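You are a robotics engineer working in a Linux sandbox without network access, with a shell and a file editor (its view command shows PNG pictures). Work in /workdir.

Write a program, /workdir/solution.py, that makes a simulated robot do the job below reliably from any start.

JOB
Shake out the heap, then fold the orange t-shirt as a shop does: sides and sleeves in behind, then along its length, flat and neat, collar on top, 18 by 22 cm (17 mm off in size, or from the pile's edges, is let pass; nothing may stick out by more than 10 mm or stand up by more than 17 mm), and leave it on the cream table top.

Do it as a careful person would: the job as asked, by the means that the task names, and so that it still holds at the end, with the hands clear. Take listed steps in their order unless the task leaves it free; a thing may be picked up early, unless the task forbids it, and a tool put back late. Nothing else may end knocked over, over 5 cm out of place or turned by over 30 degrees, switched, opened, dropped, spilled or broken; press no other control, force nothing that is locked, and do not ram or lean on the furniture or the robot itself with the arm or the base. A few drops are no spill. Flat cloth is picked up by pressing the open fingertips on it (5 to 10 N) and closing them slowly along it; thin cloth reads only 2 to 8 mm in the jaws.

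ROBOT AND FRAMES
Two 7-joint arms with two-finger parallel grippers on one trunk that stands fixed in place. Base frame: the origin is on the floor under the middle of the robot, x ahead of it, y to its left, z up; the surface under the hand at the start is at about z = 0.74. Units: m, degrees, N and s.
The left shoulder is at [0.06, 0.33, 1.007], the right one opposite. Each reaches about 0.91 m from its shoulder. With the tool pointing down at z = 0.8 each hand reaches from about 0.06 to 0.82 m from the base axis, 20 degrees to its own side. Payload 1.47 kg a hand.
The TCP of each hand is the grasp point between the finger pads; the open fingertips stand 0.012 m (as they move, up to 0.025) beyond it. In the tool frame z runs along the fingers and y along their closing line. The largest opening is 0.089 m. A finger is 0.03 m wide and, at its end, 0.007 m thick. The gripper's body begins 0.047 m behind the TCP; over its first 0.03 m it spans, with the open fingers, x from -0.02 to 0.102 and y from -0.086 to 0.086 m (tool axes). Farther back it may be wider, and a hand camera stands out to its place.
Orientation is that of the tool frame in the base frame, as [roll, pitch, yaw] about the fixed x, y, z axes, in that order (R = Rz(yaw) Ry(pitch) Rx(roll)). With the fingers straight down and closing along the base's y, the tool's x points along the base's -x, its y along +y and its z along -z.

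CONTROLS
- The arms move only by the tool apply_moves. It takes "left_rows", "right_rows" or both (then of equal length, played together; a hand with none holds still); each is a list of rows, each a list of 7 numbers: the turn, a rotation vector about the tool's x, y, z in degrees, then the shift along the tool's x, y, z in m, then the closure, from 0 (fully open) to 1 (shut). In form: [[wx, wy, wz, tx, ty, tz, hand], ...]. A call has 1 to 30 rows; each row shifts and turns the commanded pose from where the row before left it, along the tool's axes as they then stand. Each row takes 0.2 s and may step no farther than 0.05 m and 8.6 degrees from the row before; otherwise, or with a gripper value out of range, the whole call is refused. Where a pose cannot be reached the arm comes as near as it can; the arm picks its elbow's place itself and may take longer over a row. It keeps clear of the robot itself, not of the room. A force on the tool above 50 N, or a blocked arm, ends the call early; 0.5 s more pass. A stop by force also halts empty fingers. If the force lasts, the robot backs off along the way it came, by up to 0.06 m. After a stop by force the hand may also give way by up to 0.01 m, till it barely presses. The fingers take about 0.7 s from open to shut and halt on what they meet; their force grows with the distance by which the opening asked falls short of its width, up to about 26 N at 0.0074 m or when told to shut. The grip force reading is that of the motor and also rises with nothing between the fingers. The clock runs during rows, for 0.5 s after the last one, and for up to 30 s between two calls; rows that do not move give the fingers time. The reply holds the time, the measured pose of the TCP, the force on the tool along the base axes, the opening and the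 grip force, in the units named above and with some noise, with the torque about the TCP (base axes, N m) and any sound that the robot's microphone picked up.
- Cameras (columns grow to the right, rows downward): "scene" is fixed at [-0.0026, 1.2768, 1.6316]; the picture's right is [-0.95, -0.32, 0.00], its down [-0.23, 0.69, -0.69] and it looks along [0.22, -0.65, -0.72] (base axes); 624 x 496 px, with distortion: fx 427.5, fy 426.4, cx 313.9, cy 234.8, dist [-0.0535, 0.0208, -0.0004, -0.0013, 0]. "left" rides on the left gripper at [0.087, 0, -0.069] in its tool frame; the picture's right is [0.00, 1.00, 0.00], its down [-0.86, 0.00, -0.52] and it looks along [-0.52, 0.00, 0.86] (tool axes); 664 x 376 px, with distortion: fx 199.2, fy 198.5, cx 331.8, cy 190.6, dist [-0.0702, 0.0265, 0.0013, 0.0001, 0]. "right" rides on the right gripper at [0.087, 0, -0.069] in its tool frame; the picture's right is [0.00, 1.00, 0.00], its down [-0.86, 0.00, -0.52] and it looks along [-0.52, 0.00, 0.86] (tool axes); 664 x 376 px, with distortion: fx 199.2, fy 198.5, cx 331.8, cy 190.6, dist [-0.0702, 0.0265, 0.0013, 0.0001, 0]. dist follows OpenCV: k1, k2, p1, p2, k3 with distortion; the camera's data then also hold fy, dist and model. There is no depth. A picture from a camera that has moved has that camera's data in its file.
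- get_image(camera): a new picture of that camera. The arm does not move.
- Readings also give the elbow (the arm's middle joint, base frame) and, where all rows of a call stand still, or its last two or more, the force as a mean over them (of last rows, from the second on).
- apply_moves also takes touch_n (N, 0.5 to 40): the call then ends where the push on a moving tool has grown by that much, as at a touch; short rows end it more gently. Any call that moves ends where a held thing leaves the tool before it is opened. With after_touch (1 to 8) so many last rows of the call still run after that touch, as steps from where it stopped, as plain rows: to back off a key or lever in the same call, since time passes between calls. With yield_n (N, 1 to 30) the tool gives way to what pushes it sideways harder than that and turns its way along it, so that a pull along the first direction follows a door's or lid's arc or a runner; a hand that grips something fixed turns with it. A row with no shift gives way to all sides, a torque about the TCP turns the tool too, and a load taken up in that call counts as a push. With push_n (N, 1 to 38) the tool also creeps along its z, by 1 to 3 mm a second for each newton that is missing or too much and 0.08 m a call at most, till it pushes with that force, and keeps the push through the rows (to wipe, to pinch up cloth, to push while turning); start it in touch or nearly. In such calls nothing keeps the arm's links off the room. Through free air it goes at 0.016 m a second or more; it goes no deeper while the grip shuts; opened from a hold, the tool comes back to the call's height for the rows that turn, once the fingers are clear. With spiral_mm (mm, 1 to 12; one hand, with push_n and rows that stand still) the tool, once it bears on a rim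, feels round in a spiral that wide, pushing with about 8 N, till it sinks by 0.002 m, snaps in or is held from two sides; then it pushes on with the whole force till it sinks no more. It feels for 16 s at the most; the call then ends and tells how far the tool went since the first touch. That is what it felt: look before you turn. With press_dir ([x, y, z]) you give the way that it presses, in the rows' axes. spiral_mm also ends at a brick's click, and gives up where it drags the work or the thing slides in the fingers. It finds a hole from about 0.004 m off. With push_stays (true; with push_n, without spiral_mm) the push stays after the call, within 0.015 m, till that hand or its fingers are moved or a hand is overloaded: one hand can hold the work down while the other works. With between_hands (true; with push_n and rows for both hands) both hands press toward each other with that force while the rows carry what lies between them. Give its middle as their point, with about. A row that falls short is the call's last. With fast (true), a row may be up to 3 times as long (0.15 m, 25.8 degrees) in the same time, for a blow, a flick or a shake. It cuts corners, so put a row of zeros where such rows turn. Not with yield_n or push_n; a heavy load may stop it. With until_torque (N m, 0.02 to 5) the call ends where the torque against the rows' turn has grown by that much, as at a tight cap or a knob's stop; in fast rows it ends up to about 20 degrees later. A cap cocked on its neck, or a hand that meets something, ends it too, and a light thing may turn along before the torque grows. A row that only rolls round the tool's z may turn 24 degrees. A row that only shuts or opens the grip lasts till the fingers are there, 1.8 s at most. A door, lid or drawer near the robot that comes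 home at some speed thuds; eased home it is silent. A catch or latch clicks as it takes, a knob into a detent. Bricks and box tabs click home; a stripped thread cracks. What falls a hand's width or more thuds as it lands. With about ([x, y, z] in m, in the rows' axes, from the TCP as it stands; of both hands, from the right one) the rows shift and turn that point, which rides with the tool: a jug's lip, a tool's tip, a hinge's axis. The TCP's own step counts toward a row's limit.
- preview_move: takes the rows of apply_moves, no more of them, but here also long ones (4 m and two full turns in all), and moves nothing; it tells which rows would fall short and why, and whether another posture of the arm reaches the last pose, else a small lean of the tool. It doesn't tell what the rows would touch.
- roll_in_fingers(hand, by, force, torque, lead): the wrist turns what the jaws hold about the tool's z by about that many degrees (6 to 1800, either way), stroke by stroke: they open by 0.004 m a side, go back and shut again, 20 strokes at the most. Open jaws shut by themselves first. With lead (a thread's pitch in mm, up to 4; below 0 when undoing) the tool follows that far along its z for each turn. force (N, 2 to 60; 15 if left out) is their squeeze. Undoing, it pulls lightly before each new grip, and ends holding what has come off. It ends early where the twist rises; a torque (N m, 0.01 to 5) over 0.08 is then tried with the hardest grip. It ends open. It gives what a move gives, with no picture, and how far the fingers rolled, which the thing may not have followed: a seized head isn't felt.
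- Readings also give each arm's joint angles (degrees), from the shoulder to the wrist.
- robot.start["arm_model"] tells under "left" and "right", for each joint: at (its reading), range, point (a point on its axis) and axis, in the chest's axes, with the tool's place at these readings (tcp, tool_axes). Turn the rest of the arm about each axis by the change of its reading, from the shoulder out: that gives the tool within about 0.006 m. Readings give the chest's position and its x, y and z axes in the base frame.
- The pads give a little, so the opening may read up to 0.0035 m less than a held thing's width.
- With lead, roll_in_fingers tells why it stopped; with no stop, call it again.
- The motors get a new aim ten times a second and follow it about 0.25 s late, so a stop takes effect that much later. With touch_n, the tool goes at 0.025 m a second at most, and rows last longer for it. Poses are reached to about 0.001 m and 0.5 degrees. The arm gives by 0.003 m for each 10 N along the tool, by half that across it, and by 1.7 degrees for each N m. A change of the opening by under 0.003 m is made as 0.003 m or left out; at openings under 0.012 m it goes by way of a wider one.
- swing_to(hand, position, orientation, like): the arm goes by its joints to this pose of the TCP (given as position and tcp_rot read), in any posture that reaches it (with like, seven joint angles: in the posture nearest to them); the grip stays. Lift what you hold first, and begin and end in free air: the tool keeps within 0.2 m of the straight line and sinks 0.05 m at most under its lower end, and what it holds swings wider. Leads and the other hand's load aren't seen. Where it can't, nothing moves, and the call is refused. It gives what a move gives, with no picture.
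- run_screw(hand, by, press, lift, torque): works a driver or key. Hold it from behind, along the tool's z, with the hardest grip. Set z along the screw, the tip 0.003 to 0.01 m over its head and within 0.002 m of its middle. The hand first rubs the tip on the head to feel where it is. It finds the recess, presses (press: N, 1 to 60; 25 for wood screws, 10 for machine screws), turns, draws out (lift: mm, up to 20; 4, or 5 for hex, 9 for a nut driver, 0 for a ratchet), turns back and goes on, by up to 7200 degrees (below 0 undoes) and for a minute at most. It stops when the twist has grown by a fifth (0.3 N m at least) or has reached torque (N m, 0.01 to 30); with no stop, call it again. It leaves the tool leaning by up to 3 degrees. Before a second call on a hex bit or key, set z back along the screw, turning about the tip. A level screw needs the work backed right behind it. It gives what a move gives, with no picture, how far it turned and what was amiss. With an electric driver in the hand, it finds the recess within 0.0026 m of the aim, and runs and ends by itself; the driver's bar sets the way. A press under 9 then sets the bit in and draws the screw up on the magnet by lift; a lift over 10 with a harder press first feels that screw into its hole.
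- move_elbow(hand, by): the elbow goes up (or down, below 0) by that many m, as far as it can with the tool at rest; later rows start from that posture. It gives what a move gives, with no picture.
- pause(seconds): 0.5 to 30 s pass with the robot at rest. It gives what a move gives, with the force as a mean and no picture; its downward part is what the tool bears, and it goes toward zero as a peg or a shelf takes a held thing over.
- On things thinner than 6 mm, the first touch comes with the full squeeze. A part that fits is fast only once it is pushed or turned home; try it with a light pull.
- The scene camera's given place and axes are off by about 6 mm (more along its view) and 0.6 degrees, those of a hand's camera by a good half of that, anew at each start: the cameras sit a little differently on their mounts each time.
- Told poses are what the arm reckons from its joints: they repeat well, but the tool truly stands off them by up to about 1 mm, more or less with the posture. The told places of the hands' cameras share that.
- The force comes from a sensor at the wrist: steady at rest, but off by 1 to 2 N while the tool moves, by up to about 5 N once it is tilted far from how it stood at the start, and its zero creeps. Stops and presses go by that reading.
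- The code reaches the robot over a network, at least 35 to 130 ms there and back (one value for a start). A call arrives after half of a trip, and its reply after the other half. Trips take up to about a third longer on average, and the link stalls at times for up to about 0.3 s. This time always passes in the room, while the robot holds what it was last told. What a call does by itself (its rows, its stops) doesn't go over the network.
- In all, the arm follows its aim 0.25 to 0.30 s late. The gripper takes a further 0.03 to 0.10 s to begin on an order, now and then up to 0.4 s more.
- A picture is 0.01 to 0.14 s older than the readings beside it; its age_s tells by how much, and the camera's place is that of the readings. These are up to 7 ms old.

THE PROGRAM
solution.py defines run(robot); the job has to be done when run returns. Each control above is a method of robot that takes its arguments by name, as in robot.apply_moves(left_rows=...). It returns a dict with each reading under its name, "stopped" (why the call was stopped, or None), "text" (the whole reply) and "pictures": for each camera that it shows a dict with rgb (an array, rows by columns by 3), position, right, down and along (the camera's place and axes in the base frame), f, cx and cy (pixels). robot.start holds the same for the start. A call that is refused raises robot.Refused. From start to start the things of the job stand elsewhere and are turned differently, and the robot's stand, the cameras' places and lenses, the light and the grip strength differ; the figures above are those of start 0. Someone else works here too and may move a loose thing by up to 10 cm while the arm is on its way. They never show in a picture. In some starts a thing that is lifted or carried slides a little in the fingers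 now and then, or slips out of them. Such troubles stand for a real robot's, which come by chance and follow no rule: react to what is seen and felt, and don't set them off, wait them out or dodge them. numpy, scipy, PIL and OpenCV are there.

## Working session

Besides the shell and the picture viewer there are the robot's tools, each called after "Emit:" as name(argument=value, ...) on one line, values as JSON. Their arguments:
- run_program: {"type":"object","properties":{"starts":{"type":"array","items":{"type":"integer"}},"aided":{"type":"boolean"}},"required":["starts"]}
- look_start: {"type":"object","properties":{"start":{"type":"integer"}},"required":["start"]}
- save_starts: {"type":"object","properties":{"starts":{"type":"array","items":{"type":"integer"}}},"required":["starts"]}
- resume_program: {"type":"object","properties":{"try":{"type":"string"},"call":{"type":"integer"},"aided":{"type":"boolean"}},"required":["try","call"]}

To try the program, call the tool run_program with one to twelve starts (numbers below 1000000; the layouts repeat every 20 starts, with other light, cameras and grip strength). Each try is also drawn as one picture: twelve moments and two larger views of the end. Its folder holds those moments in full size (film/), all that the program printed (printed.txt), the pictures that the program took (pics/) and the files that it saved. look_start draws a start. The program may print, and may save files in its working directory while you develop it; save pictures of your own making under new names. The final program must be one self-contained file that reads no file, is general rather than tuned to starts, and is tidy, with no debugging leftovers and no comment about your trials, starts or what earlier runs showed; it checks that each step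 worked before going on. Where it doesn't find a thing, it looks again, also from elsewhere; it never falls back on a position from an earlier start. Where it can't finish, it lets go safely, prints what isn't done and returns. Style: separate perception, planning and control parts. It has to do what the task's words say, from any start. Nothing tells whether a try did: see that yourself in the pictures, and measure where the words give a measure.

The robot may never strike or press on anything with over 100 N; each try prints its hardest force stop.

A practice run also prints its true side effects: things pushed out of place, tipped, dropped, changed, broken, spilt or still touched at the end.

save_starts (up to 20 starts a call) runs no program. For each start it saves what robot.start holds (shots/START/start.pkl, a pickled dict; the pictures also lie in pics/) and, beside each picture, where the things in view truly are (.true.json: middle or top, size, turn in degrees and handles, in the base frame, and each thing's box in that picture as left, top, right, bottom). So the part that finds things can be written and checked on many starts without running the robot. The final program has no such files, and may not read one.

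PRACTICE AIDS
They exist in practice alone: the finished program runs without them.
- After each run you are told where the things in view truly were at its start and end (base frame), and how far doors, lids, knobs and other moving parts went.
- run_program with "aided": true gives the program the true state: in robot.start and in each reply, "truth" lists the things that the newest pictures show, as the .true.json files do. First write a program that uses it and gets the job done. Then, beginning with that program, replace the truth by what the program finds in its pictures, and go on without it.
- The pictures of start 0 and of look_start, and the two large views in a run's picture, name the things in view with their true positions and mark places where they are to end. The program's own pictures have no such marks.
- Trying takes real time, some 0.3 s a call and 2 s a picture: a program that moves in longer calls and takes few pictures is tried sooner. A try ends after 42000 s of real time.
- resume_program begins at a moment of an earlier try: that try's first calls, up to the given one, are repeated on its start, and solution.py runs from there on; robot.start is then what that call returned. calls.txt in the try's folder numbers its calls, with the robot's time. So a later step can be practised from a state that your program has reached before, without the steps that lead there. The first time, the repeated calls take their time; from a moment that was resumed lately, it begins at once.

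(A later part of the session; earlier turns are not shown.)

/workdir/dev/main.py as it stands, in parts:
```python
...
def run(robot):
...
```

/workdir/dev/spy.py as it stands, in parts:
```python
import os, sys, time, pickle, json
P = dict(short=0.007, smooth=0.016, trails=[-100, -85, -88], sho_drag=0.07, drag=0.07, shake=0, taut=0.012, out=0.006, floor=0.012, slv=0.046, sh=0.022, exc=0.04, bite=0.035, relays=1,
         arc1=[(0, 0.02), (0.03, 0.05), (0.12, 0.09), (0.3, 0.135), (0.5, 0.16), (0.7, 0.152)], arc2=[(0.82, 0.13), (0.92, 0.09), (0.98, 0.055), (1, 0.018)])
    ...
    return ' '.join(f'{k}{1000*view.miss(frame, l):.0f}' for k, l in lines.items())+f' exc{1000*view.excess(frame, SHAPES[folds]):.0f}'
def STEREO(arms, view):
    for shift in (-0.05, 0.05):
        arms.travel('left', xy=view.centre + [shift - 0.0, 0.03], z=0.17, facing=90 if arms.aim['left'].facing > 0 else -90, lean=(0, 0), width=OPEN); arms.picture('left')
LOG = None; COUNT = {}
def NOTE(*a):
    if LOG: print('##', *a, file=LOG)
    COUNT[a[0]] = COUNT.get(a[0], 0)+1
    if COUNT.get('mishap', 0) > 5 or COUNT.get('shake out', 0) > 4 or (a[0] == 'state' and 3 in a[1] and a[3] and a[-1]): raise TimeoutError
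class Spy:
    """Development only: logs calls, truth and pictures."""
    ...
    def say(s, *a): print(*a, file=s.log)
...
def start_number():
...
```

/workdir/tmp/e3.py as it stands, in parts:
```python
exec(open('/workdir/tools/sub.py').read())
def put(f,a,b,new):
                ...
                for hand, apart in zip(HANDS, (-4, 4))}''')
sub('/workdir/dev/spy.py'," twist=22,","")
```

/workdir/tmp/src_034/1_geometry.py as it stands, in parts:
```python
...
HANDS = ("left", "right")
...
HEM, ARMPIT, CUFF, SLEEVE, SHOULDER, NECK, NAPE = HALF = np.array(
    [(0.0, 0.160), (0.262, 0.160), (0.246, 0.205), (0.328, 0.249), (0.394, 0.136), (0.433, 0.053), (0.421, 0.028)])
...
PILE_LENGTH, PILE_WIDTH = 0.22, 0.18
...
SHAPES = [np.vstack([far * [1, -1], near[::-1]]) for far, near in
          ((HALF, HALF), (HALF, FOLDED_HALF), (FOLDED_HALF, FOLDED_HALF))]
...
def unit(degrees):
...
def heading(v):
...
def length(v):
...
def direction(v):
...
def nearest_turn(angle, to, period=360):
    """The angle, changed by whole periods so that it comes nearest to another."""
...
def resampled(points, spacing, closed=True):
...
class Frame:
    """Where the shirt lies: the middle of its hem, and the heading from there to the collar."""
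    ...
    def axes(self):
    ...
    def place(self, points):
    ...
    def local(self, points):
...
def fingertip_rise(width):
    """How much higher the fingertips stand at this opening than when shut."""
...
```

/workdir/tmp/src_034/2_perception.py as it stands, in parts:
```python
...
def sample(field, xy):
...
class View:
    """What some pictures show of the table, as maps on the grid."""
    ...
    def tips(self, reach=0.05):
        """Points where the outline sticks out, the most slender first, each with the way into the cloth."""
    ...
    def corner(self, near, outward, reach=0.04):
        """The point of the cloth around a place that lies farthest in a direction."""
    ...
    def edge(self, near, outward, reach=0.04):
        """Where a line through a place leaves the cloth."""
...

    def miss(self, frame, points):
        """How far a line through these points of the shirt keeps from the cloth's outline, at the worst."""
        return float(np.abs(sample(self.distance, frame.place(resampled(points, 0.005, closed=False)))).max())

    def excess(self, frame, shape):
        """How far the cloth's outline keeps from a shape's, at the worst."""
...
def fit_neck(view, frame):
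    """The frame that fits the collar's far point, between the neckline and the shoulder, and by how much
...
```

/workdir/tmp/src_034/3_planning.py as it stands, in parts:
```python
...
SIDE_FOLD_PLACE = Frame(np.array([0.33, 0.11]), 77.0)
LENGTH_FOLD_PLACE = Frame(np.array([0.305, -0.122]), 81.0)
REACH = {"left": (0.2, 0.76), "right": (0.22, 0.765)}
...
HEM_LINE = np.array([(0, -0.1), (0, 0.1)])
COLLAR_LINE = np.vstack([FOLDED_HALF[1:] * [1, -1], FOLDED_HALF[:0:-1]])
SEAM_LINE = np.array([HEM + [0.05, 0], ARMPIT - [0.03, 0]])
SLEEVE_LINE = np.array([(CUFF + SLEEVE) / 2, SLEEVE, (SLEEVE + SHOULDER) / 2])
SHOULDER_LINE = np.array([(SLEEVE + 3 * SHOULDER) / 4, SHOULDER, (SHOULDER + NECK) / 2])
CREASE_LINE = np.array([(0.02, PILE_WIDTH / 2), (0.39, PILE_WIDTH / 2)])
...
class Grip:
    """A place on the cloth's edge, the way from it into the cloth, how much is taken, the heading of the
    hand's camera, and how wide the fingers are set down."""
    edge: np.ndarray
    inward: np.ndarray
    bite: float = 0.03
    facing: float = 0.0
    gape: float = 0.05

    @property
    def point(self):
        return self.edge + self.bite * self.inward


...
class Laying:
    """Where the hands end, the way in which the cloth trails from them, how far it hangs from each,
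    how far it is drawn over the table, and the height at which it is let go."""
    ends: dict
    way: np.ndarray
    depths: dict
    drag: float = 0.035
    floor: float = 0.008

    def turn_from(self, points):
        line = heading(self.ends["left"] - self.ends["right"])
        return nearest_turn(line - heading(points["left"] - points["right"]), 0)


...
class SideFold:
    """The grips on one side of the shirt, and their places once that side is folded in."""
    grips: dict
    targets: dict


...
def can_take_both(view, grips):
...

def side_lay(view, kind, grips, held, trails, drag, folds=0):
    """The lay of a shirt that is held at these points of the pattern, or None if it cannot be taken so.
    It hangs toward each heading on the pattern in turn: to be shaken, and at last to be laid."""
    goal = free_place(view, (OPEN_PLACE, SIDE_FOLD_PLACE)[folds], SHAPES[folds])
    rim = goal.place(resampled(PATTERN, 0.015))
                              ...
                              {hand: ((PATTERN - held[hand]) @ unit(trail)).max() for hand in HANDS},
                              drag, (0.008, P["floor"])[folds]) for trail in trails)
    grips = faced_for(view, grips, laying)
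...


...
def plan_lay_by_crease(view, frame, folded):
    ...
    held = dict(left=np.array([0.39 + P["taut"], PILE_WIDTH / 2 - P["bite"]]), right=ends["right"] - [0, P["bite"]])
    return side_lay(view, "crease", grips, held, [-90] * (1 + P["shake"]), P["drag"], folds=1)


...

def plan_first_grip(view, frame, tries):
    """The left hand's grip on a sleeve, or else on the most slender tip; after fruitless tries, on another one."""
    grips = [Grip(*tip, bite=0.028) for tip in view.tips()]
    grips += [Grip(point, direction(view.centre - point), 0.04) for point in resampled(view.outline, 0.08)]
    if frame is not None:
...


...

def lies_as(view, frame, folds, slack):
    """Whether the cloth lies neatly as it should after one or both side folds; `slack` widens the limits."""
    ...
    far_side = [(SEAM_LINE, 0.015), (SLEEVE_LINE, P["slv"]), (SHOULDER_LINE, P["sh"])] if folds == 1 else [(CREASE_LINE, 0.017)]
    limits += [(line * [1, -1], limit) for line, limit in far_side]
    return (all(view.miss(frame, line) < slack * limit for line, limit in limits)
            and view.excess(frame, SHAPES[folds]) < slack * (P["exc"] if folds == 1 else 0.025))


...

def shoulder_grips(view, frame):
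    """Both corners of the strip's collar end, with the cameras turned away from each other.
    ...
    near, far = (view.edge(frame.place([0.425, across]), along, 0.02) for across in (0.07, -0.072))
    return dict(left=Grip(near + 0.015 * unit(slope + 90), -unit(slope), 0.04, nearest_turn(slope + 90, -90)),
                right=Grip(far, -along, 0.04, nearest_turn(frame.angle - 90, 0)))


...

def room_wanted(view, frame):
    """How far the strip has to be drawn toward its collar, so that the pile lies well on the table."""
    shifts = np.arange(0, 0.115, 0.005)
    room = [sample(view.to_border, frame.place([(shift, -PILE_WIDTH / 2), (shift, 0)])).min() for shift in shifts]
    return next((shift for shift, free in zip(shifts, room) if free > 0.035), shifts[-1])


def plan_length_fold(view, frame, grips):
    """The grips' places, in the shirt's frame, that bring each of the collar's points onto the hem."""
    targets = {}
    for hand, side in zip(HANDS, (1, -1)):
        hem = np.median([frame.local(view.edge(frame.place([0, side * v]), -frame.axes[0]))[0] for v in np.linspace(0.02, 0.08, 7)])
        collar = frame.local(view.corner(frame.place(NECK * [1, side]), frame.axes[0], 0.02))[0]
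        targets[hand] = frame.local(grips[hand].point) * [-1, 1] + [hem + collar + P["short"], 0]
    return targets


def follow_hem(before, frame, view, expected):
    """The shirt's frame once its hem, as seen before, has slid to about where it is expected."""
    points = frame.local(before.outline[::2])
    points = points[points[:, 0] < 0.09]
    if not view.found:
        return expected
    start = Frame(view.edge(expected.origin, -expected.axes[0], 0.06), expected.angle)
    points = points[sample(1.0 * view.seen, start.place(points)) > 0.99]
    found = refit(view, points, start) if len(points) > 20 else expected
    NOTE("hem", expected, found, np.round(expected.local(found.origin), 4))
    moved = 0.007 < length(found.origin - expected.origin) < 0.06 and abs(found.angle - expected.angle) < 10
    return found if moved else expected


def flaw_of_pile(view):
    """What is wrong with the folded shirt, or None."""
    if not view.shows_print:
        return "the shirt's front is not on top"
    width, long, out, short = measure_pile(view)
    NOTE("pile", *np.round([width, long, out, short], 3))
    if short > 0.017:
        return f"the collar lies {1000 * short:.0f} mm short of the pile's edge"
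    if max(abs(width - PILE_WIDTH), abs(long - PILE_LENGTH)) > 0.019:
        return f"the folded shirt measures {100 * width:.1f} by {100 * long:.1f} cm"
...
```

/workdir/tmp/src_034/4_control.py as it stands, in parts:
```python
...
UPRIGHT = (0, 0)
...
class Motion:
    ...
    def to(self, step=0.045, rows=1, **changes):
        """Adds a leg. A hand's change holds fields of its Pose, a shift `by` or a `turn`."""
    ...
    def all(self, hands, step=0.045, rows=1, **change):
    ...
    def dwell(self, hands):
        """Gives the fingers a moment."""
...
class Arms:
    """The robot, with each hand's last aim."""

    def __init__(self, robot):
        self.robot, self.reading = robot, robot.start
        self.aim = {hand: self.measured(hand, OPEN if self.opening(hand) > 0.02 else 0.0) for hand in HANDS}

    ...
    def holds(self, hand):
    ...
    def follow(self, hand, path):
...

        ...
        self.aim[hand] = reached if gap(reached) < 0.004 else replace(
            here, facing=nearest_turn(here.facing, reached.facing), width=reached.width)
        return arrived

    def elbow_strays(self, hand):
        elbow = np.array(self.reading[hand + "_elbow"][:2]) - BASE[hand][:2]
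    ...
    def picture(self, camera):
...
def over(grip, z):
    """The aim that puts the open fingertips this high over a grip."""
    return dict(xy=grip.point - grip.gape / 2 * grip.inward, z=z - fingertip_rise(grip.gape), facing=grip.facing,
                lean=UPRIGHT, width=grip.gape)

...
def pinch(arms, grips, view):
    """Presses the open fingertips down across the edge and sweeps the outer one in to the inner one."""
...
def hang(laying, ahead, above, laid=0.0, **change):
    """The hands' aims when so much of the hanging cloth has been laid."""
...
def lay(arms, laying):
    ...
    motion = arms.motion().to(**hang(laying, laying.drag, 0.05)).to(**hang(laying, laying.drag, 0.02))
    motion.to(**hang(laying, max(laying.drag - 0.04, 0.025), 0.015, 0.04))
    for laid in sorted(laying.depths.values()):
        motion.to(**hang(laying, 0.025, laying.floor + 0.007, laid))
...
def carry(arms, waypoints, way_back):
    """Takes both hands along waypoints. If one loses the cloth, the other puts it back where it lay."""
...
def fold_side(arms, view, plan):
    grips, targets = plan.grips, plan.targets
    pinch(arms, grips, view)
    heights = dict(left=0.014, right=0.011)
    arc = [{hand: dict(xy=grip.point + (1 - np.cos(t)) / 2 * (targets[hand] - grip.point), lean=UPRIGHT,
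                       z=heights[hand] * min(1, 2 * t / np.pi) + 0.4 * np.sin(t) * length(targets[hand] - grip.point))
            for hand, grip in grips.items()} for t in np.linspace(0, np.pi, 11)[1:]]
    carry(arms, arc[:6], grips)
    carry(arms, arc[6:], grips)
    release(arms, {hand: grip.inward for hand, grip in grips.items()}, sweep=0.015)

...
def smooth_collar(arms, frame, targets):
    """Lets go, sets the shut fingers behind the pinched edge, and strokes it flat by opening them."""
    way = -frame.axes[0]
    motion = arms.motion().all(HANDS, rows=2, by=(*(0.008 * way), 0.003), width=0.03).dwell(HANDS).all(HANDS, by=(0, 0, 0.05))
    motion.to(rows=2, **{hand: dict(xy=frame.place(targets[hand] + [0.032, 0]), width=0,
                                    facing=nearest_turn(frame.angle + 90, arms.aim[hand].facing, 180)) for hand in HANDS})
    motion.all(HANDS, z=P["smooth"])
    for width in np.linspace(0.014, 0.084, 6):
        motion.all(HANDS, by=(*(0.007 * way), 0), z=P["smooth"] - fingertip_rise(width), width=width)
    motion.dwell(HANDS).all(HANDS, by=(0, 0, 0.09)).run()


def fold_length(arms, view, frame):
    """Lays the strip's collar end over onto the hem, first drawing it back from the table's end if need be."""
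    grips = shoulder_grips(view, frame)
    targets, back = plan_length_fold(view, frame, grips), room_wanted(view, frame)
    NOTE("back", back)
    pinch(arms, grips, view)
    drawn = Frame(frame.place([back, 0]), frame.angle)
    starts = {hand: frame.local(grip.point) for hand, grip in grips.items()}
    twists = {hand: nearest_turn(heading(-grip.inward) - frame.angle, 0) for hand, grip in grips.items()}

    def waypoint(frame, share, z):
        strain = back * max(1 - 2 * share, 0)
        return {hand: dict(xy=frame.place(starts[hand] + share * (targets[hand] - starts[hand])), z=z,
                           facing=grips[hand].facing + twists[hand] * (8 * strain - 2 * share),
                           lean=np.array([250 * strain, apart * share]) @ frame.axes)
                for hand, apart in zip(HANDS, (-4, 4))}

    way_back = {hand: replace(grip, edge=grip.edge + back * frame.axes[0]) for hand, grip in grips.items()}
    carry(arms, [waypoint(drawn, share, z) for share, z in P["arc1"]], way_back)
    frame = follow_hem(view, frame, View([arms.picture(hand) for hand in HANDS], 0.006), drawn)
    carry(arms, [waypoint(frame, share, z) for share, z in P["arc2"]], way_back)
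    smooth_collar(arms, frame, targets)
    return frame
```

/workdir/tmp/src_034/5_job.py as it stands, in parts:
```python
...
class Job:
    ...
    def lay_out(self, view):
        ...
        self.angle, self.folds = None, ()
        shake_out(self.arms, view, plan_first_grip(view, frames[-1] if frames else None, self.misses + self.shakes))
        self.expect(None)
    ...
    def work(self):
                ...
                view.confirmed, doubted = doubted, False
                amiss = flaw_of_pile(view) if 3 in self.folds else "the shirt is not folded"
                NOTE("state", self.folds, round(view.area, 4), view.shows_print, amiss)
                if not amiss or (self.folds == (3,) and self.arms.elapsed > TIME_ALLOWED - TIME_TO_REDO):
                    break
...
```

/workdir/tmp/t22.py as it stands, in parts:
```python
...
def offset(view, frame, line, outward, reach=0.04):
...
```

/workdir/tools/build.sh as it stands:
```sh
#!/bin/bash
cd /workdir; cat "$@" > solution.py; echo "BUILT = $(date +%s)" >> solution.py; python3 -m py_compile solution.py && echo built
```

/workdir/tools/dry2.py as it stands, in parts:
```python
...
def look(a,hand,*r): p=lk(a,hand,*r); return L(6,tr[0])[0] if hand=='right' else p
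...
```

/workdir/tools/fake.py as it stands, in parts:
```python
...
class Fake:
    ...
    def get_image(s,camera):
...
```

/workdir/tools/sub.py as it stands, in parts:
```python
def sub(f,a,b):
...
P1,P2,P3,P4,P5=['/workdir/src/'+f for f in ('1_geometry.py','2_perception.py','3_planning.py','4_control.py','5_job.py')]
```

```bash
cd /workdir; cat tools/sub.py; cat > tmp/e1.py <<'E'
exec(open('/workdir/tools/sub.py').read())
# perception
sub(P2,'''    def miss(self, frame, points):''','''    def offset(self, frame, line, outward):
        """How far the cloth's edge lies out beyond a line on the shirt, where that edge is in sight."""
        way, places = np.array(outward) @ frame.axes, frame.place(resampled(line, 0.01, closed=False))
        edges = np.array([self.edge(place, way) for place in places])
        seen = sample(1.0 * self.seen, edges + 0.006 * way) > 0.99
        return float(np.median((edges - places)[seen] @ way)) if seen.sum() > 2 else 0.0

    def miss(self, frame, points):''')
# planning
sub(P3,'''    how far it is drawn over the table, and the height at which it is let go."""''','''    how far it is drawn over the table, and the height at which it is let go. The pace tells, for some
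    lengths laid, what share of the drag is still to come."""''')
sub(P3,'''    floor: float = 0.008

''','''    floor: float = 0.008
    pace: tuple = ((0.04, 0.1),)

''')
sub(P3,'''    """The grips on one side of the shirt, and their places once that side is folded in."""
    grips: dict
''','''    """The grips on one side of the shirt, and their places once that side is drawn smooth and folded in."""
    grips: dict
    starts: dict
''')
sub(P3,'''def side_lay(view, kind, grips, held, trails, drag, folds=0):''','''def side_lay(view, kind, grips, held, trails, drag, folds=0, **manner):''')
sub(P3,'''drag, (0.008, P["floor"])[folds]) for trail in trails)''','''drag, **manner) for trail in trails)''')
sub(P3,'''P["drag"], folds=1)''','''P["drag"], folds=1, floor=0.012, pace=P["pace"])''')
sub(P3,'''def plan_first_grip(view, frame, tries):
    """The left hand's grip on a sleeve, or else on the most slender tip; after fruitless tries, on another one."""
    grips = [Grip(*tip, bite=0.028) for tip in view.tips()]
''','''def plan_first_grip(view, frame, held_at, tries):
    """The left hand's grip on a sleeve, or else on the tip that hung lowest when the shirt was last held,
    or on the most slender one; after fruitless tries, on another one."""
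    grips = [Grip(*tip, bite=0.028) for tip in view.tips()]
    grips.sort(key=lambda grip: -min((length(grip.edge - place) for place in held_at), default=0))
''')
sub(P3,'''    limits += [(line * [1, -1], limit) for line, limit in far_side]
''','''    limits += [(line * [1, -1], limit) for line, limit in far_side]
    if folds == 2 and room_wanted(view, frame) > 0.03:
        return all(view.miss(frame, line + [[0.05, 0], [0, 0]] if line is CREASE_LINE else line) < 1.3 * slack * limit for line, limit in limits[1:])
''')
s=open(P3).read()
a=s.index('def lies_as'); b=s.index('def shoulder_grips')
s=s[:a]+'''def room_wanted(view, frame):
    """How far the strip has to be drawn toward its collar, so that the pile lies well on the table."""
    shifts = np.arange(0, 0.115, 0.005)
    room = [sample(view.to_border, frame.place([(shift, -PILE_WIDTH / 2), (shift, 0)])).min() for shift in shifts]
    return next((shift for shift, free in zip(shifts, room) if free > 0.035), shifts[-1])


def lies_as(view, frame, folds, slack):
    """Whether the cloth lies neatly as it should after one or both side folds; `slack` widens the limits.
    Where the hem may hang over the table's end, only the rest counts."""
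    limits = [(COLLAR_LINE, 0.012 + 0.005 * folds), (CREASE_LINE, 0.017)]
    far_side = [(SEAM_LINE, 0.015), (SLEEVE_LINE, P["slv"]), (SHOULDER_LINE, P["sh"])] if folds == 1 else [(CREASE_LINE, 0.017)]
    limits += [(line * [1, -1], limit) for line, limit in far_side]
    if folds == 2 and room_wanted(view, frame) > 0.03:
        return all(view.miss(frame, np.maximum(line, (0.08, -1))) < 1.3 * slack * limit for line, limit in limits)
    limits.append((HEM_LINE * [1, 0.8], 0.011 + 0.003 * folds))
    return (all(view.miss(frame, line) < slack * limit for line, limit in limits)
            and view.excess(frame, SHAPES[folds]) < slack * (P["exc"] if folds == 1 else 0.025))


def plan_side_fold(view, frame):
    """How to fold the far side in by its sleeve tip and hem corner, or None if they cannot be taken.
    The sleeve is first swung out to its proper place, and the far crease follows the near one."""
    (along, inward), facing = frame.axes, nearest_turn(frame.angle, 0)
    hem = view.corner(frame.place(HEM * [1, -1]), direction(-inward - along))
    sleeve = view.corner(frame.place(SLEEVE * [1, -1]), direction(0.6 * along - inward), 0.07)
    grips = dict(left=Grip(view.edge(sleeve - 0.005 * along, -inward), inward, facing=facing),
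                 right=Grip(view.edge(hem + 0.014 * along, -inward), inward, facing=facing))
    span = length(sleeve - fit_neck(view, frame)[0].place(NECK * [1, -1])) + 0.004
    proper = frame.place((NECK + min(span, length(SLEEVE - NECK)) * direction(SLEEVE - NECK)) * [1, -1])
    starts, targets = dict(left=grips["left"].point + P["tug"] * (proper - sleeve), right=grips["right"].point), {}
    NOTE("tug", np.round(span, 3), np.round((proper - sleeve) @ frame.axes.T, 3))
    for hand, stretch in zip(HANDS, ((0.28, 0.39), (0.02, 0.15))):
        level, across = frame.local(starts[hand])
        near = PILE_WIDTH / 2 + view.offset(frame, [(place, PILE_WIDTH / 2) for place in stretch], (0, 1))
        targets[hand] = frame.place([level, 2 * (near - P["strip"]) - across])
    usable = (abs(nearest_turn(frame.angle - SIDE_FOLD_PLACE.angle, 0)) < 25 and can_take_both(view, grips)
              and frame.local(grips["left"].edge)[1] < -0.2)
    return SideFold(grips, starts, targets) if usable else None


'''+s[b:]
a=s.rindex('def room_wanted'); b=s.index('def flaw_of_pile')
s=s[:a]+'''def plan_length_fold(view, frame, grips):
    """The grips' places, in the shirt's frame, that bring each of the collar's points onto the hem's line."""
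    targets = {}
    for hand, side in zip(HANDS, (1, -1)):
        collar = frame.local(view.corner(frame.place(NECK * [1, side]), frame.axes[0], 0.02))[0]
        targets[hand] = frame.local(grips[hand].point) * [-1, 1] + [collar + P["short"], 0]
    return targets


def follow_hem(view, frame):
    """How far each hand's half of the hem lies off its place in the frame."""
    near, far = (view.offset(frame, np.array([(0.03, side), (0.1, side)]) * [1, PILE_WIDTH / 2], (0, side)) for side in (1, -1))
    return {hand: np.array([-view.offset(frame, [(0, 0.02 * side), (0, 0.08 * side)], (-1, 0)), (near - far) / 2])
            for hand, side in zip(HANDS, (1, -1))}


'''+s[b:]
open(P3,'w').write(s)
sub(P3,'''    gape: float = 0.05

    @property''','''    gape: float = 0.05
    tilt: float = 0.0

    @property''')
sub(P3,'''hand's camera, and how wide the fingers are set down."""''','''hand's camera, how wide the fingers are set down, and by what angle they point inward."""''')
sub(P3,'''-unit(slope), 0.04, nearest_turn(slope + 90, -90)),
                right=Grip(far, -along, 0.04, nearest_turn(frame.angle - 90, 0)))''','''-unit(slope), 0.04, nearest_turn(slope + 90, -90), P["gape"][0], P["tilt"][0]),
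                right=Grip(far, -along, P["rbite"], nearest_turn(frame.angle - 90, 0), P["gape"][1], P["tilt"][1]))''')
sub(P3,'''Frame(np.array([0.305, -0.122]), 81.0)''','''Frame(np.array([0.304, -0.128]), 81.0)''')
# control
sub(P4,'''        self.robot, self.reading = robot, robot.start
''','''        self.robot, self.reading, self.held_at = robot, robot.start, {}
''')
sub(P4,'''    """The robot, with each hand's last aim."""''','''    """The robot, with each hand's last aim and the place where it last held the cloth."""''')
sub(P4,'''            here, facing=nearest_turn(here.facing, reached.facing), width=reached.width)
''','''            here, facing=nearest_turn(here.facing, reached.facing), width=reached.width)
        if self.holds(hand):
            self.held_at[hand] = here.xy
''')
sub(P4,'''    """The aim that puts the open fingertips this high over a grip."""
    return dict(xy=grip.point - grip.gape / 2 * grip.inward, z=z - fingertip_rise(grip.gape), facing=grip.facing,
                lean=UPRIGHT, width=grip.gape)''','''    """The aim that puts the open fingertips this high over a grip."""
    return dict(xy=grip.point - grip.gape / 2 * grip.inward, z=z - fingertip_rise(grip.gape), facing=grip.facing,
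                lean=grip.tilt * grip.inward * (z < 0.05), width=grip.gape)''')
sub(P4,'''    motion.to(**hang(laying, max(laying.drag - 0.04, 0.025), 0.015, 0.04))
''','''    for laid, share in laying.pace:
        motion.to(**hang(laying, 0.025 + share * (laying.drag - 0.025), 0.015, laid))
''')
sub(P4,'''    grips, targets = plan.grips, plan.targets
    pinch(arms, grips, view)
    heights = dict(left=0.014, right=0.011)
    arc = [{hand: dict(xy=grip.point + (1 - np.cos(t)) / 2 * (targets[hand] - grip.point), lean=UPRIGHT,
                       z=heights[hand] * min(1, 2 * t / np.pi) + 0.4 * np.sin(t) * length(targets[hand] - grip.point))
            for hand, grip in grips.items()} for t in np.linspace(0, np.pi, 11)[1:]]
    carry(arms, arc[:6], grips)
    carry(arms, arc[6:], grips)
''','''    grips, targets = plan.grips, plan.targets
    pinch(arms, grips, view)
    heights = dict(left=0.014, right=0.011)
    arc = [{hand: dict(xy=start + (1 - np.cos(t)) / 2 * (targets[hand] - start), lean=UPRIGHT,
                       z=max(heights[hand] * min(1, 2 * t / np.pi) + 0.4 * np.sin(t) * length(targets[hand] - start), 0.009))
            for hand, start in plan.starts.items()} for t in np.linspace(0, np.pi, 11)]
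    carry(arms, arc[:1] + arc[:7], grips)
    carry(arms, arc[7:], grips)
''')
sub(P4,'''.dwell(HANDS).all(HANDS, by=(0, 0, 0.05))
    motion.to(rows=2,''','''.dwell(HANDS).all(HANDS, by=(0, 0, 0.05))
    motion = PEEK(arms, motion)
    motion.to(rows=2,''')
sub(P4,'''    motion.all(HANDS, z=P["smooth"])
    for width in np.linspace(0.014, 0.084, 6):
        motion.all(HANDS, by=(*(0.007 * way), 0), z=P["smooth"] - fingertip_rise(width), width=width)
''','''    motion.to(**{hand: dict(z=P["smooth"], lean=arms.aim[hand].lean + P["slant"] * way) for hand in HANDS})
    for width in np.linspace(0.014, 0.084, 6):
        height = P["smooth"] + width / 2 * np.radians(P["slant"]) - fingertip_rise(width)
        motion.all(HANDS, by=(*(0.007 * way), 0), z=height, width=width)
''')
s=open(P4).read()
a=s.index('def fold_length')
s=s[:a]+'''def fold_length(arms, view, frame):
    """Lays the strip's collar end over onto the hem, first drawing it back from the table's end if need be."""
    grips = shoulder_grips(view, frame)
    targets, back = plan_length_fold(view, frame, grips), room_wanted(view, frame)
    NOTE("back", back)
    pinch(arms, grips, view)
    starts = {hand: frame.local(grip.point) for hand, grip in grips.items()}
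    twists = {hand: nearest_turn(heading(-grip.inward) - frame.angle, 0) for hand, grip in grips.items()}
    frame = Frame(frame.place([back, 0]), frame.angle)

    def waypoint(share, z):
        strain = back * max(1 - 2 * share, 0)
        return {hand: dict(xy=frame.place(starts[hand] + share * (targets[hand] - starts[hand])), z=z,
                           facing=grips[hand].facing + twists[hand] * (8 * strain - 2 * share),
                           lean=np.array([250 * strain, apart * share]) @ frame.axes)
                for hand, apart in zip(HANDS, (-4, 4))}

    way_back = {hand: replace(grip, edge=grip.edge + back * frame.axes[0]) for hand, grip in grips.items()}
    carry(arms, [waypoint(share, z) for share, z in P["arc1"]], way_back)
    for hand, shift in follow_hem(View([arms.picture(hand) for hand in HANDS], 0.006), frame).items():
        NOTE("hem", hand, np.round(shift, 4))
        targets[hand] += shift
    carry(arms, [waypoint(share, z) for share, z in P["arc2"]], way_back)
    smooth_collar(arms, frame, targets)
    return frame
'''
open(P4,'w').write(s)
sub(P5,'''plan_first_grip(view, frames[-1] if frames else None, self.misses + self.shakes))''','''plan_first_grip(view, frames[-1] if frames else None, self.arms.held_at.values(), self.misses + self.shakes))''')
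sub(P5,'''                amiss = flaw_of_pile(view) if 3 in self.folds else "the shirt is not folded"
''','''                amiss = flaw_of_pile(view) if 3 in self.folds else "the shirt is not folded"
                if 3 in self.folds: amiss = STEREO(self.arms, view, amiss)
''')
S='/workdir/dev/spy.py'
sub(S,"short=0.007, smooth=0.016,","short=0.007, smooth=0.016, slant=0, tug=1, strip=0.179, gape=(0.05, 0.05), tilt=(0, 0), rbite=0.04, redo=0, pace=((0.035, 0.65), (0.09, 0.6), (0.15, 0)),")
sub(S,"sho_drag=0.07, drag=0.07","sho_drag=0.07, drag=0.10")
s=open(S).read(); a=s.index('def STEREO'); b=s.index('LOG = None')
s=s[:a]+'''def STEREO(arms, view, amiss):
    for shift in (-0.05, 0.05):
        look(arms, 'left', view.centre + [shift, 0], arms.aim['left'].facing, 0.32)
    NOTE('verdict', amiss)
    return amiss or ('forced redo' if P['redo'] else None)
def PEEK(arms, motion):
    motion.all(HANDS, by=(0, 0, 0.03)).run()
    for hand in HANDS: arms.picture(hand)
    return arms.motion().all(HANDS, by=(0, 0, -0.03))
'''+s[b:]
s=s.replace(" or (a[0] == 'state' and 3 in a[1] and a[3] and a[-1]): raise"," or COUNT.get('side lay', 0) > 8 or (a[0] == 'fold?' and COUNT.get('verdict')): raise").replace("COUNT.get('shake out', 0) > 4","COUNT.get('shake out', 0) > 5")
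open(S,'w').write(s)
E
python3 tmp/e1.py; cat tools/dry2.py | head -60
```

```text
def sub(f,a,b):
    s=open(f).read(); assert s.count(a)==1,(f,s.count(a),a); open(f,'w').write(s.replace(a,b))
P1,P2,P3,P4,P5=['/workdir/src/'+f for f in ('1_geometry.py','2_perception.py','3_planning.py','4_control.py','5_job.py')]
"""Dry run of the whole job with canned pictures."""
import sys, os, pickle, glob, numpy as np
sys.path[:0]=['/workdir','/workdir/tools']
from fake import Fake
D='/workdir/tmp/001_start2'; os.makedirs(D,exist_ok=True); os.chdir(D)
import solution as S
def L(r,*n,s=2): return [dict(pickle.load(open(glob.glob(f'/workdir/runs/{r:03d}_start{s}/p{k:03d}_*.pkl')[0],'rb'))[0],opening=0.089) for k in n]
P6=sorted(glob.glob('/workdir/runs/006_start2/p*_left.pkl')); n=[int(os.path.basename(f)[1:4]) for f in P6]
tr=[int(os.path.basename(f)[1:4]) for f in sorted(glob.glob('/workdir/runs/006_start2/p*_right.pkl'))]
def V(r,s,k):
    fs=[int(os.path.basename(f)[1:4]) for f in sorted(glob.glob(f'/workdir/runs/{r:03d}_start{s}/p*_left.pkl'))]
    return L(r,*[f for f in fs if f<=k][-2:],s=s)
def T(ps,a,b):
    from scipy.spatial.transform import Rotation as R
    r=R.from_euler('z',b.angle-a.angle,degrees=True)
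    return [dict(p,position=r.apply(np.array(p['position'])-[*a.origin,0])+[*b.origin,0],**{k:r.apply(p[k]) for k in ('right','down','along')}) for p in ps]
strip=V(29,5,164); f=S.fit_shape(S.View(strip,0.005),S.SHAPES[2],75)[0]
seq=[L(6,*n[:2]),V(29,2,42),V(29,2,58),V(29,5,106),V(29,5,140),V(29,5,155),T(strip,f,S.LENGTH_FOLD_PLACE),V(29,5,181)]
S.room_wanted=lambda *a: float(os.environ.get('BACK',0))
sv,lk=S.survey,S.look
def survey(a,c,h): sv(a,c,h); return seq.pop(0)
def look(a,hand,*r): p=lk(a,hand,*r); return L(6,tr[0])[0] if hand=='right' else p
S.survey,S.look=survey,look; S.View.agrees_with=lambda *a,**k:True; S.View.whole=True
S.run(Fake(2,ik=len(sys.argv)>1)); print(open('log.txt').read())
```

```bash
cd /workdir; cat > dev/main.py <<'E'


job_run = run
def run(robot):
    k = start_number()
    P.update(VARIANTS.get(k, {}))
    spy = Spy(robot, LIMIT); spy.say('variant', P)
    try: job_run(spy)
    except TimeoutError: spy.say('timeout')
    else: spy.get_image(camera='scene')
LIMIT = 105*60
TILT, WIDE, SLANT = dict(tilt=(0, 4)), dict(gape=(0.05, 0.06), rbite=0.045), dict(slant=5, smooth=0.012)
VARIANTS = {k: dict(redo=1, **(TILT, WIDE)[n % 2], **({}, SLANT)[n // 2 % 2]) for n, k in enumerate([42, 45, 47, 53, 54, 48, 50, 57, 40, 41, 43, 55])}
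VARIANTS[2] = dict(**TILT, **SLANT)
E
tools/build.sh src/[1-5]_*.py dev/spy.py dev/main.py; BACK=0.11 timeout 500 python3 tools/dry2.py ik | cut -c1-260 | tail -62
```

```text
built
## tug 0.225 [ 0.01  -0.003]
79 apply 9r 1/2.4 t116.4 l[0.647,0.37,0.885] F0.0 w50.0 q[30,34,-43,93,26,63,57] e[0.06,0.33,1.3]  
80 apply 4r 0/1.4 t117.8 r[0.502,0.096,0.885] F0.0 w50.0 q[44,32,0,87,0,61,-33] e[0.1,-0.3,1.3]  
81 pic left [[0.663, 0.384, 0.741], [0.591, 0.375, 0.741], [0.534, 0.477, 0.741], [0.639, 0.302, 0.741]] [0.5, 0.401, 0.745] 0.851 0.2
82 pic right [[0.663, 0.384, 0.741], [0.591, 0.375, 0.741], [0.534, 0.477, 0.741], [0.639, 0.302, 0.741]] [0.5, 0.401, 0.745] 0.851 0.2
83 apply 1r 0/0.8 t118.6 l[0.647,0.37,0.85] F0.0 w50.0 q[30,37,-42,95,28,58,56] e[0.06,0.33,1.3] r[0.502,0.096,0.85] F0.0 w50.0 q[44,34,0,89,0,57,-33] e[0.1,-0.3,1.3]  
84 apply 2r 1/1.0 t119.6 l[0.647,0.37,0.78] F0.0 w50.0 q[26,43,-36,97,32,50,54] e[0.06,0.33,1.3] r[0.502,0.096,0.78] F0.0 w50.0 q[44,40,0,91,0,48,-33] e[0.1,-0.3,1.3]  
85 apply 1r 0/0.8 t120.4 l[0.647,0.37,0.767] F0.0 w50.0 q[26,44,-36,97,32,49,53] e[0.06,0.33,1.3] r[0.502,0.096,0.767] F0.0 w50.0 q[44,42,0,91,0,47,-33] e[0.1,-0.3,1.3]  
86 apply 8r 1/2.2 t122.6 l[0.623,0.376,0.767] F0.0 w4.0 q[28,40,-37,104,32,46,52] e[0.06,0.33,1.3] r[0.477,0.101,0.767] F0.0 w4.0 q[45,39,1,96,0,45,-31] e[0.1,-0.3,1.3]  
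87 apply 8r 1/2.2 t124.8 l[0.455,0.425,0.881] F0.0 w4.0 q[33,-7,-46,138,-7,48,69] e[0.06,0.33,1.3] r[0.412,0.116,0.814] F0.0 w4.0 q[50,29,2,104,-1,47,-24] e[0.1,-0.3,1.3]  
88 apply 4r 0/1.4 t126.2 l[0.364,0.446,0.778] F0.0 w4.0 q[28,-5,-51,158,-10,25,63] e[0.06,0.33,1.3] r[0.378,0.124,0.775] F0.0 w4.0 q[53,31,2,108,-2,41,-21] e[0.1,-0.3,1.3]  
89 apply 8r 1/2.2 t128.4 l[0.332,0.453,0.872] F0.0 w40.0 q[6,-30,-31,158,-20,50,68] e[0.06,0.33,1.3] r[0.346,0.132,0.869] F0.0 w40.0 q[55,20,3,108,-1,52,-18] e[0.1,-0.3,1.3]  
90 apply 4r 0/1.4 t129.8 r[0.3,-0.25,1.064] F0.0 w89.0 q[34,-46,-10,138,-7,88,-3] e[0.1,-0.3,1.3]  
91 apply 3r 0/1.2 t131.0 l[0.39,0.306,1.084] F0.0 w89.0 q[13,-28,-2,124,-11,86,103] e[0.06,0.33,1.3]  
92 pic left [[0.663, 0.384, 0.741], [0.591, 0.375, 0.741], [0.534, 0.477, 0.741], [0.639, 0.302, 0.741]] [0.5, 0.401, 0.745] 0.851 0.2
93 apply 9r 1/2.4 t133.4 l[0.39,0.355,1.084] F0.0 w89.0 q[63,-51,-46,123,-25,92,-65] e[0.06,0.33,1.3]  
94 pic left [[0.663, 0.384, 0.741], [0.591, 0.375, 0.741], [0.534, 0.477, 0.741], [0.639, 0.302, 0.741]] [0.5, 0.401, 0.745] 0.851 0.2
## state (2, 1) 0.0762 False the shirt is not folded
## fold? 2 Frame(origin=array([0.33970888, 0.11857134]), angle=77.00999979100817) 1.0 True hem6 collar9 fold+3 fold-5 exc11
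95 apply 4r 0/1.4 t134.8 r[0.357,0.192,0.864] F0.0 w89.0 q[54,31,7,92,-4,57,-14] e[0.1,-0.3,1.3]  
96 apply 3r 0/1.2 t136.0 r[0.357,0.192,0.758] F0.0 w89.0 q[60,40,1,96,-1,44,-16] e[0.1,-0.3,1.3]  
97 apply 16r 0/3.8 t139.8 r[0.316,-0.054,0.758] F0.0 w89.0 q[49,8,-1,148,0,23,-34] e[0.1,-0.3,1.3]  
98 apply 3r 0/1.2 t141.0 r[0.316,-0.054,0.864] F0.0 w89.0 q[49,-9,-1,145,0,44,-34] e[0.1,-0.3,1.3]  
99 apply 3r 0/1.2 t142.2 r[0.3,-0.25,1.064] F0.0 w89.0 q[27,-45,-6,138,-4,87,-7] e[0.1,-0.3,1.3]  
100 apply 2r 0/1.0 t143.2 l[0.338,0.11,1.084] F0.0 w89.0 q[75,-35,-30,126,-10,77,-40] e[0.06,0.33,1.3]  
101 pic left [[0.663, 0.384, 0.741], [0.591, 0.375, 0.741], [0.534, 0.477, 0.741], [0.639, 0.302, 0.741]] [0.5, 0.401, 0.745] 0.851 0.2
102 apply 9r 1/2.4 t145.6 l[0.338,0.062,1.084] F0.0 w89.0 q[14,-14,30,109,0,90,133] e[0.06,0.33,1.3]  
103 pic left [[0.663, 0.384, 0.741], [0.591, 0.375, 0.741], [0.534, 0.477, 0.741], [0.639, 0.302, 0.741]] [0.5, 0.401, 0.745] 0.851 0.2
## state (2,) 0.0768 False the shirt is not folded
## fold? 2 Frame(origin=array([ 0.30425104, -0.12819711]), angle=81.12720718970115) 1.0 True hem5 collar9 fold+5 fold-5 exc9
## back 0.11
104 apply 13r 1/3.2 t148.8 l[0.288,0.277,0.885] F0.0 w50.0 q[64,-66,-49,164,-45,77,-115] e[0.06,0.33,1.3]  
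105 apply 5r 0/1.6 t150.4 r[0.439,0.274,0.884] F0.0 w50.0 q[56,51,4,56,-4,67,68] e[0.1,-0.3,1.3]  
106 pic left [[0.663, 0.384, 0.741], [0.591, 0.375, 0.741], [0.534, 0.477, 0.741], [0.639, 0.302, 0.741]] [0.5, 0.401, 0.745] 0.851 0.2
107 pic right [[0.663, 0.384, 0.741], [0.591, 0.375, 0.741], [0.534, 0.477, 0.741], [0.639, 0.302, 0.741]] [0.5, 0.401, 0.745] 0.851 0.2
108 apply 3r 0/1.2 t151.6 l[0.288,0.277,0.767] F0.0 w50.0 q[73,-52,-80,170,-73,55,-106] e[0.06,0.33,1.3] r[0.439,0.275,0.767] F0.0 w50.0 q[57,61,2,57,-4,58,69] e[0.1,-0.3,1.3]  
109 apply 8r 0/2.2 t153.8 l[0.294,0.252,0.767] F0.0 w4.0 q[81,-50,-81,168,-72,53,-101] e[0.06,0.33,1.3] r[0.435,0.25,0.767] F0.0 w4.0 q[56,55,2,69,-4,53,69] e[0.1,-0.3,1.3]  
110 apply 16r 2/3.8 t157.6 l[0.276,0.146,0.916] F0.0 w4.0 q[97,-57,-49,155,-44,74,-119] e[0.06,0.33,1.3] r[0.417,0.118,0.916] F0.0 w4.0 q[45,23,7,94,0,64,60] e[0.1,-0.3,1.3]  
111 pic left [[0.663, 0.384, 0.741], [0.591, 0.375, 0.741], [0.534, 0.477, 0.741], [0.639, 0.302, 0.741]] [0.5, 0.401, 0.745] 0.851 0.2
112 pic right [[0.663, 0.384, 0.741], [0.591, 0.375, 0.741], [0.534, 0.477, 0.741], [0.639, 0.302, 0.741]] [0.5, 0.401, 0.745] 0.851 0.2
## hem left [-0.  0.]
## hem right [-0.  0.]
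113 apply 6r 1/1.8 t159.4 l[0.261,0.053,0.782] F0.0 w4.0 q[132,-12,-82,156,-34,27,-130] e[0.06,0.33,1.3] r[0.401,0.015,0.782] F0.0 w4.0 q[40,21,5,123,2,39,51] e[0.1,-0.3,1.3]  
114 apply 7r 1/2.0 t161.4 l[0.26,0.045,0.865] F0.0 w30.0 q[112,-28,-56,151,-36,49,-128] e[0.06,0.33,1.3] r[0.4,0.007,0.865] F0.0 w30.0 q[39,11,5,121,3,51,51] e[0.1,-0.3,1.3]  
115 pic left [[0.663, 0.384, 0.741], [0.591, 0.375, 0.741], [0.534, 0.477, 0.741], [0.639, 0.302, 0.741]] [0.5, 0.401, 0.745] 0.851 0.2
116 pic right [[0.663, 0.384, 0.741], [0.591, 0.375, 0.741], [0.534, 0.477, 0.741], [0.639, 0.302, 0.741]] [0.5, 0.401, 0.745] 0.851 0.2
117 apply 16r 2/3.8 t165.2 l[0.26,0.046,0.86] F0.0 w84.0 q[104,-27,-52,155,-32,40,-110] e[0.06,0.33,1.3] r[0.4,0.007,0.86] F0.0 w84.0 q[41,14,4,117,-1,56,54] e[0.1,-0.3,1.3]  
118 apply 3r 0/1.2 t166.4 r[0.3,-0.25,1.064] F0.0 w89.0 q[39,-46,-13,138,-10,88,0] e[0.1,-0.3,1.3]  
119 apply 5r 0/1.6 t168.0 l[0.338,0.113,0.974] F0.0 w89.0 q[75,-35,-37,143,-15,60,-41] e[0.06,0.33,1.3]  
120 pic left [[0.663, 0.384, 0.741], [0.591, 0.375, 0.741], [0.534, 0.477, 0.741], [0.639, 0.302, 0.741]] [0.5, 0.401, 0.745] 0.851 0.2
121 apply 9r 1/2.4 t170.4 l[0.338,0.065,0.974] F0.0 w89.0 q[9,-13,35,126,0,72,133] e[0.06,0.33,1.3]  
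122 pic left [[0.663, 0.384, 0.741], [0.591, 0.375, 0.741], [0.534, 0.477, 0.741], [0.639, 0.302, 0.741]] [0.5, 0.401, 0.745] 0.851 0.2
## pile 0.189 0.216 0.006 -0.007
123 apply 1r 0/0.8 t171.2 l[0.306,0.02,0.974] F0.0 w89.0 q[12,-10,40,123,0,73,141] e[0.06,0.33,1.3]  
124 pic left [[0.663, 0.384, 0.741], [0.591, 0.375, 0.741], [0.534, 0.477, 0.741], [0.639, 0.302, 0.741]] [0.5, 0.401, 0.745] 0.851 0.2
125 apply 1r 0/0.8 t172.0 l[0.406,0.02,0.974] F0.0 w89.0 q[10,5,36,110,-10,74,140] e[0.06,0.33,1.3]  
126 pic left [[0.663, 0.384, 0.741], [0.591, 0.375, 0.741], [0.534, 0.477, 0.741], [0.639, 0.302, 0.741]] [0.5, 0.401, 0.745] 0.851 0.2
## verdict None
## state (3,) 0.0376 True None
127 apply 6r 0/1.8 t173.8 l[0.35,0.72,1.064] F0.0 w89.0 q[-18,2,-36,99,1,79,6] e[0.06,0.33,1.3]  
128 pic scene [[0.663, 0.384, 0.741], [0.591, 0.375, 0.741], [0.534, 0.477, 0.741], [0.639, 0.302, 0.741]] [0.5, 0.401, 0.745] 0.851 0.2
```

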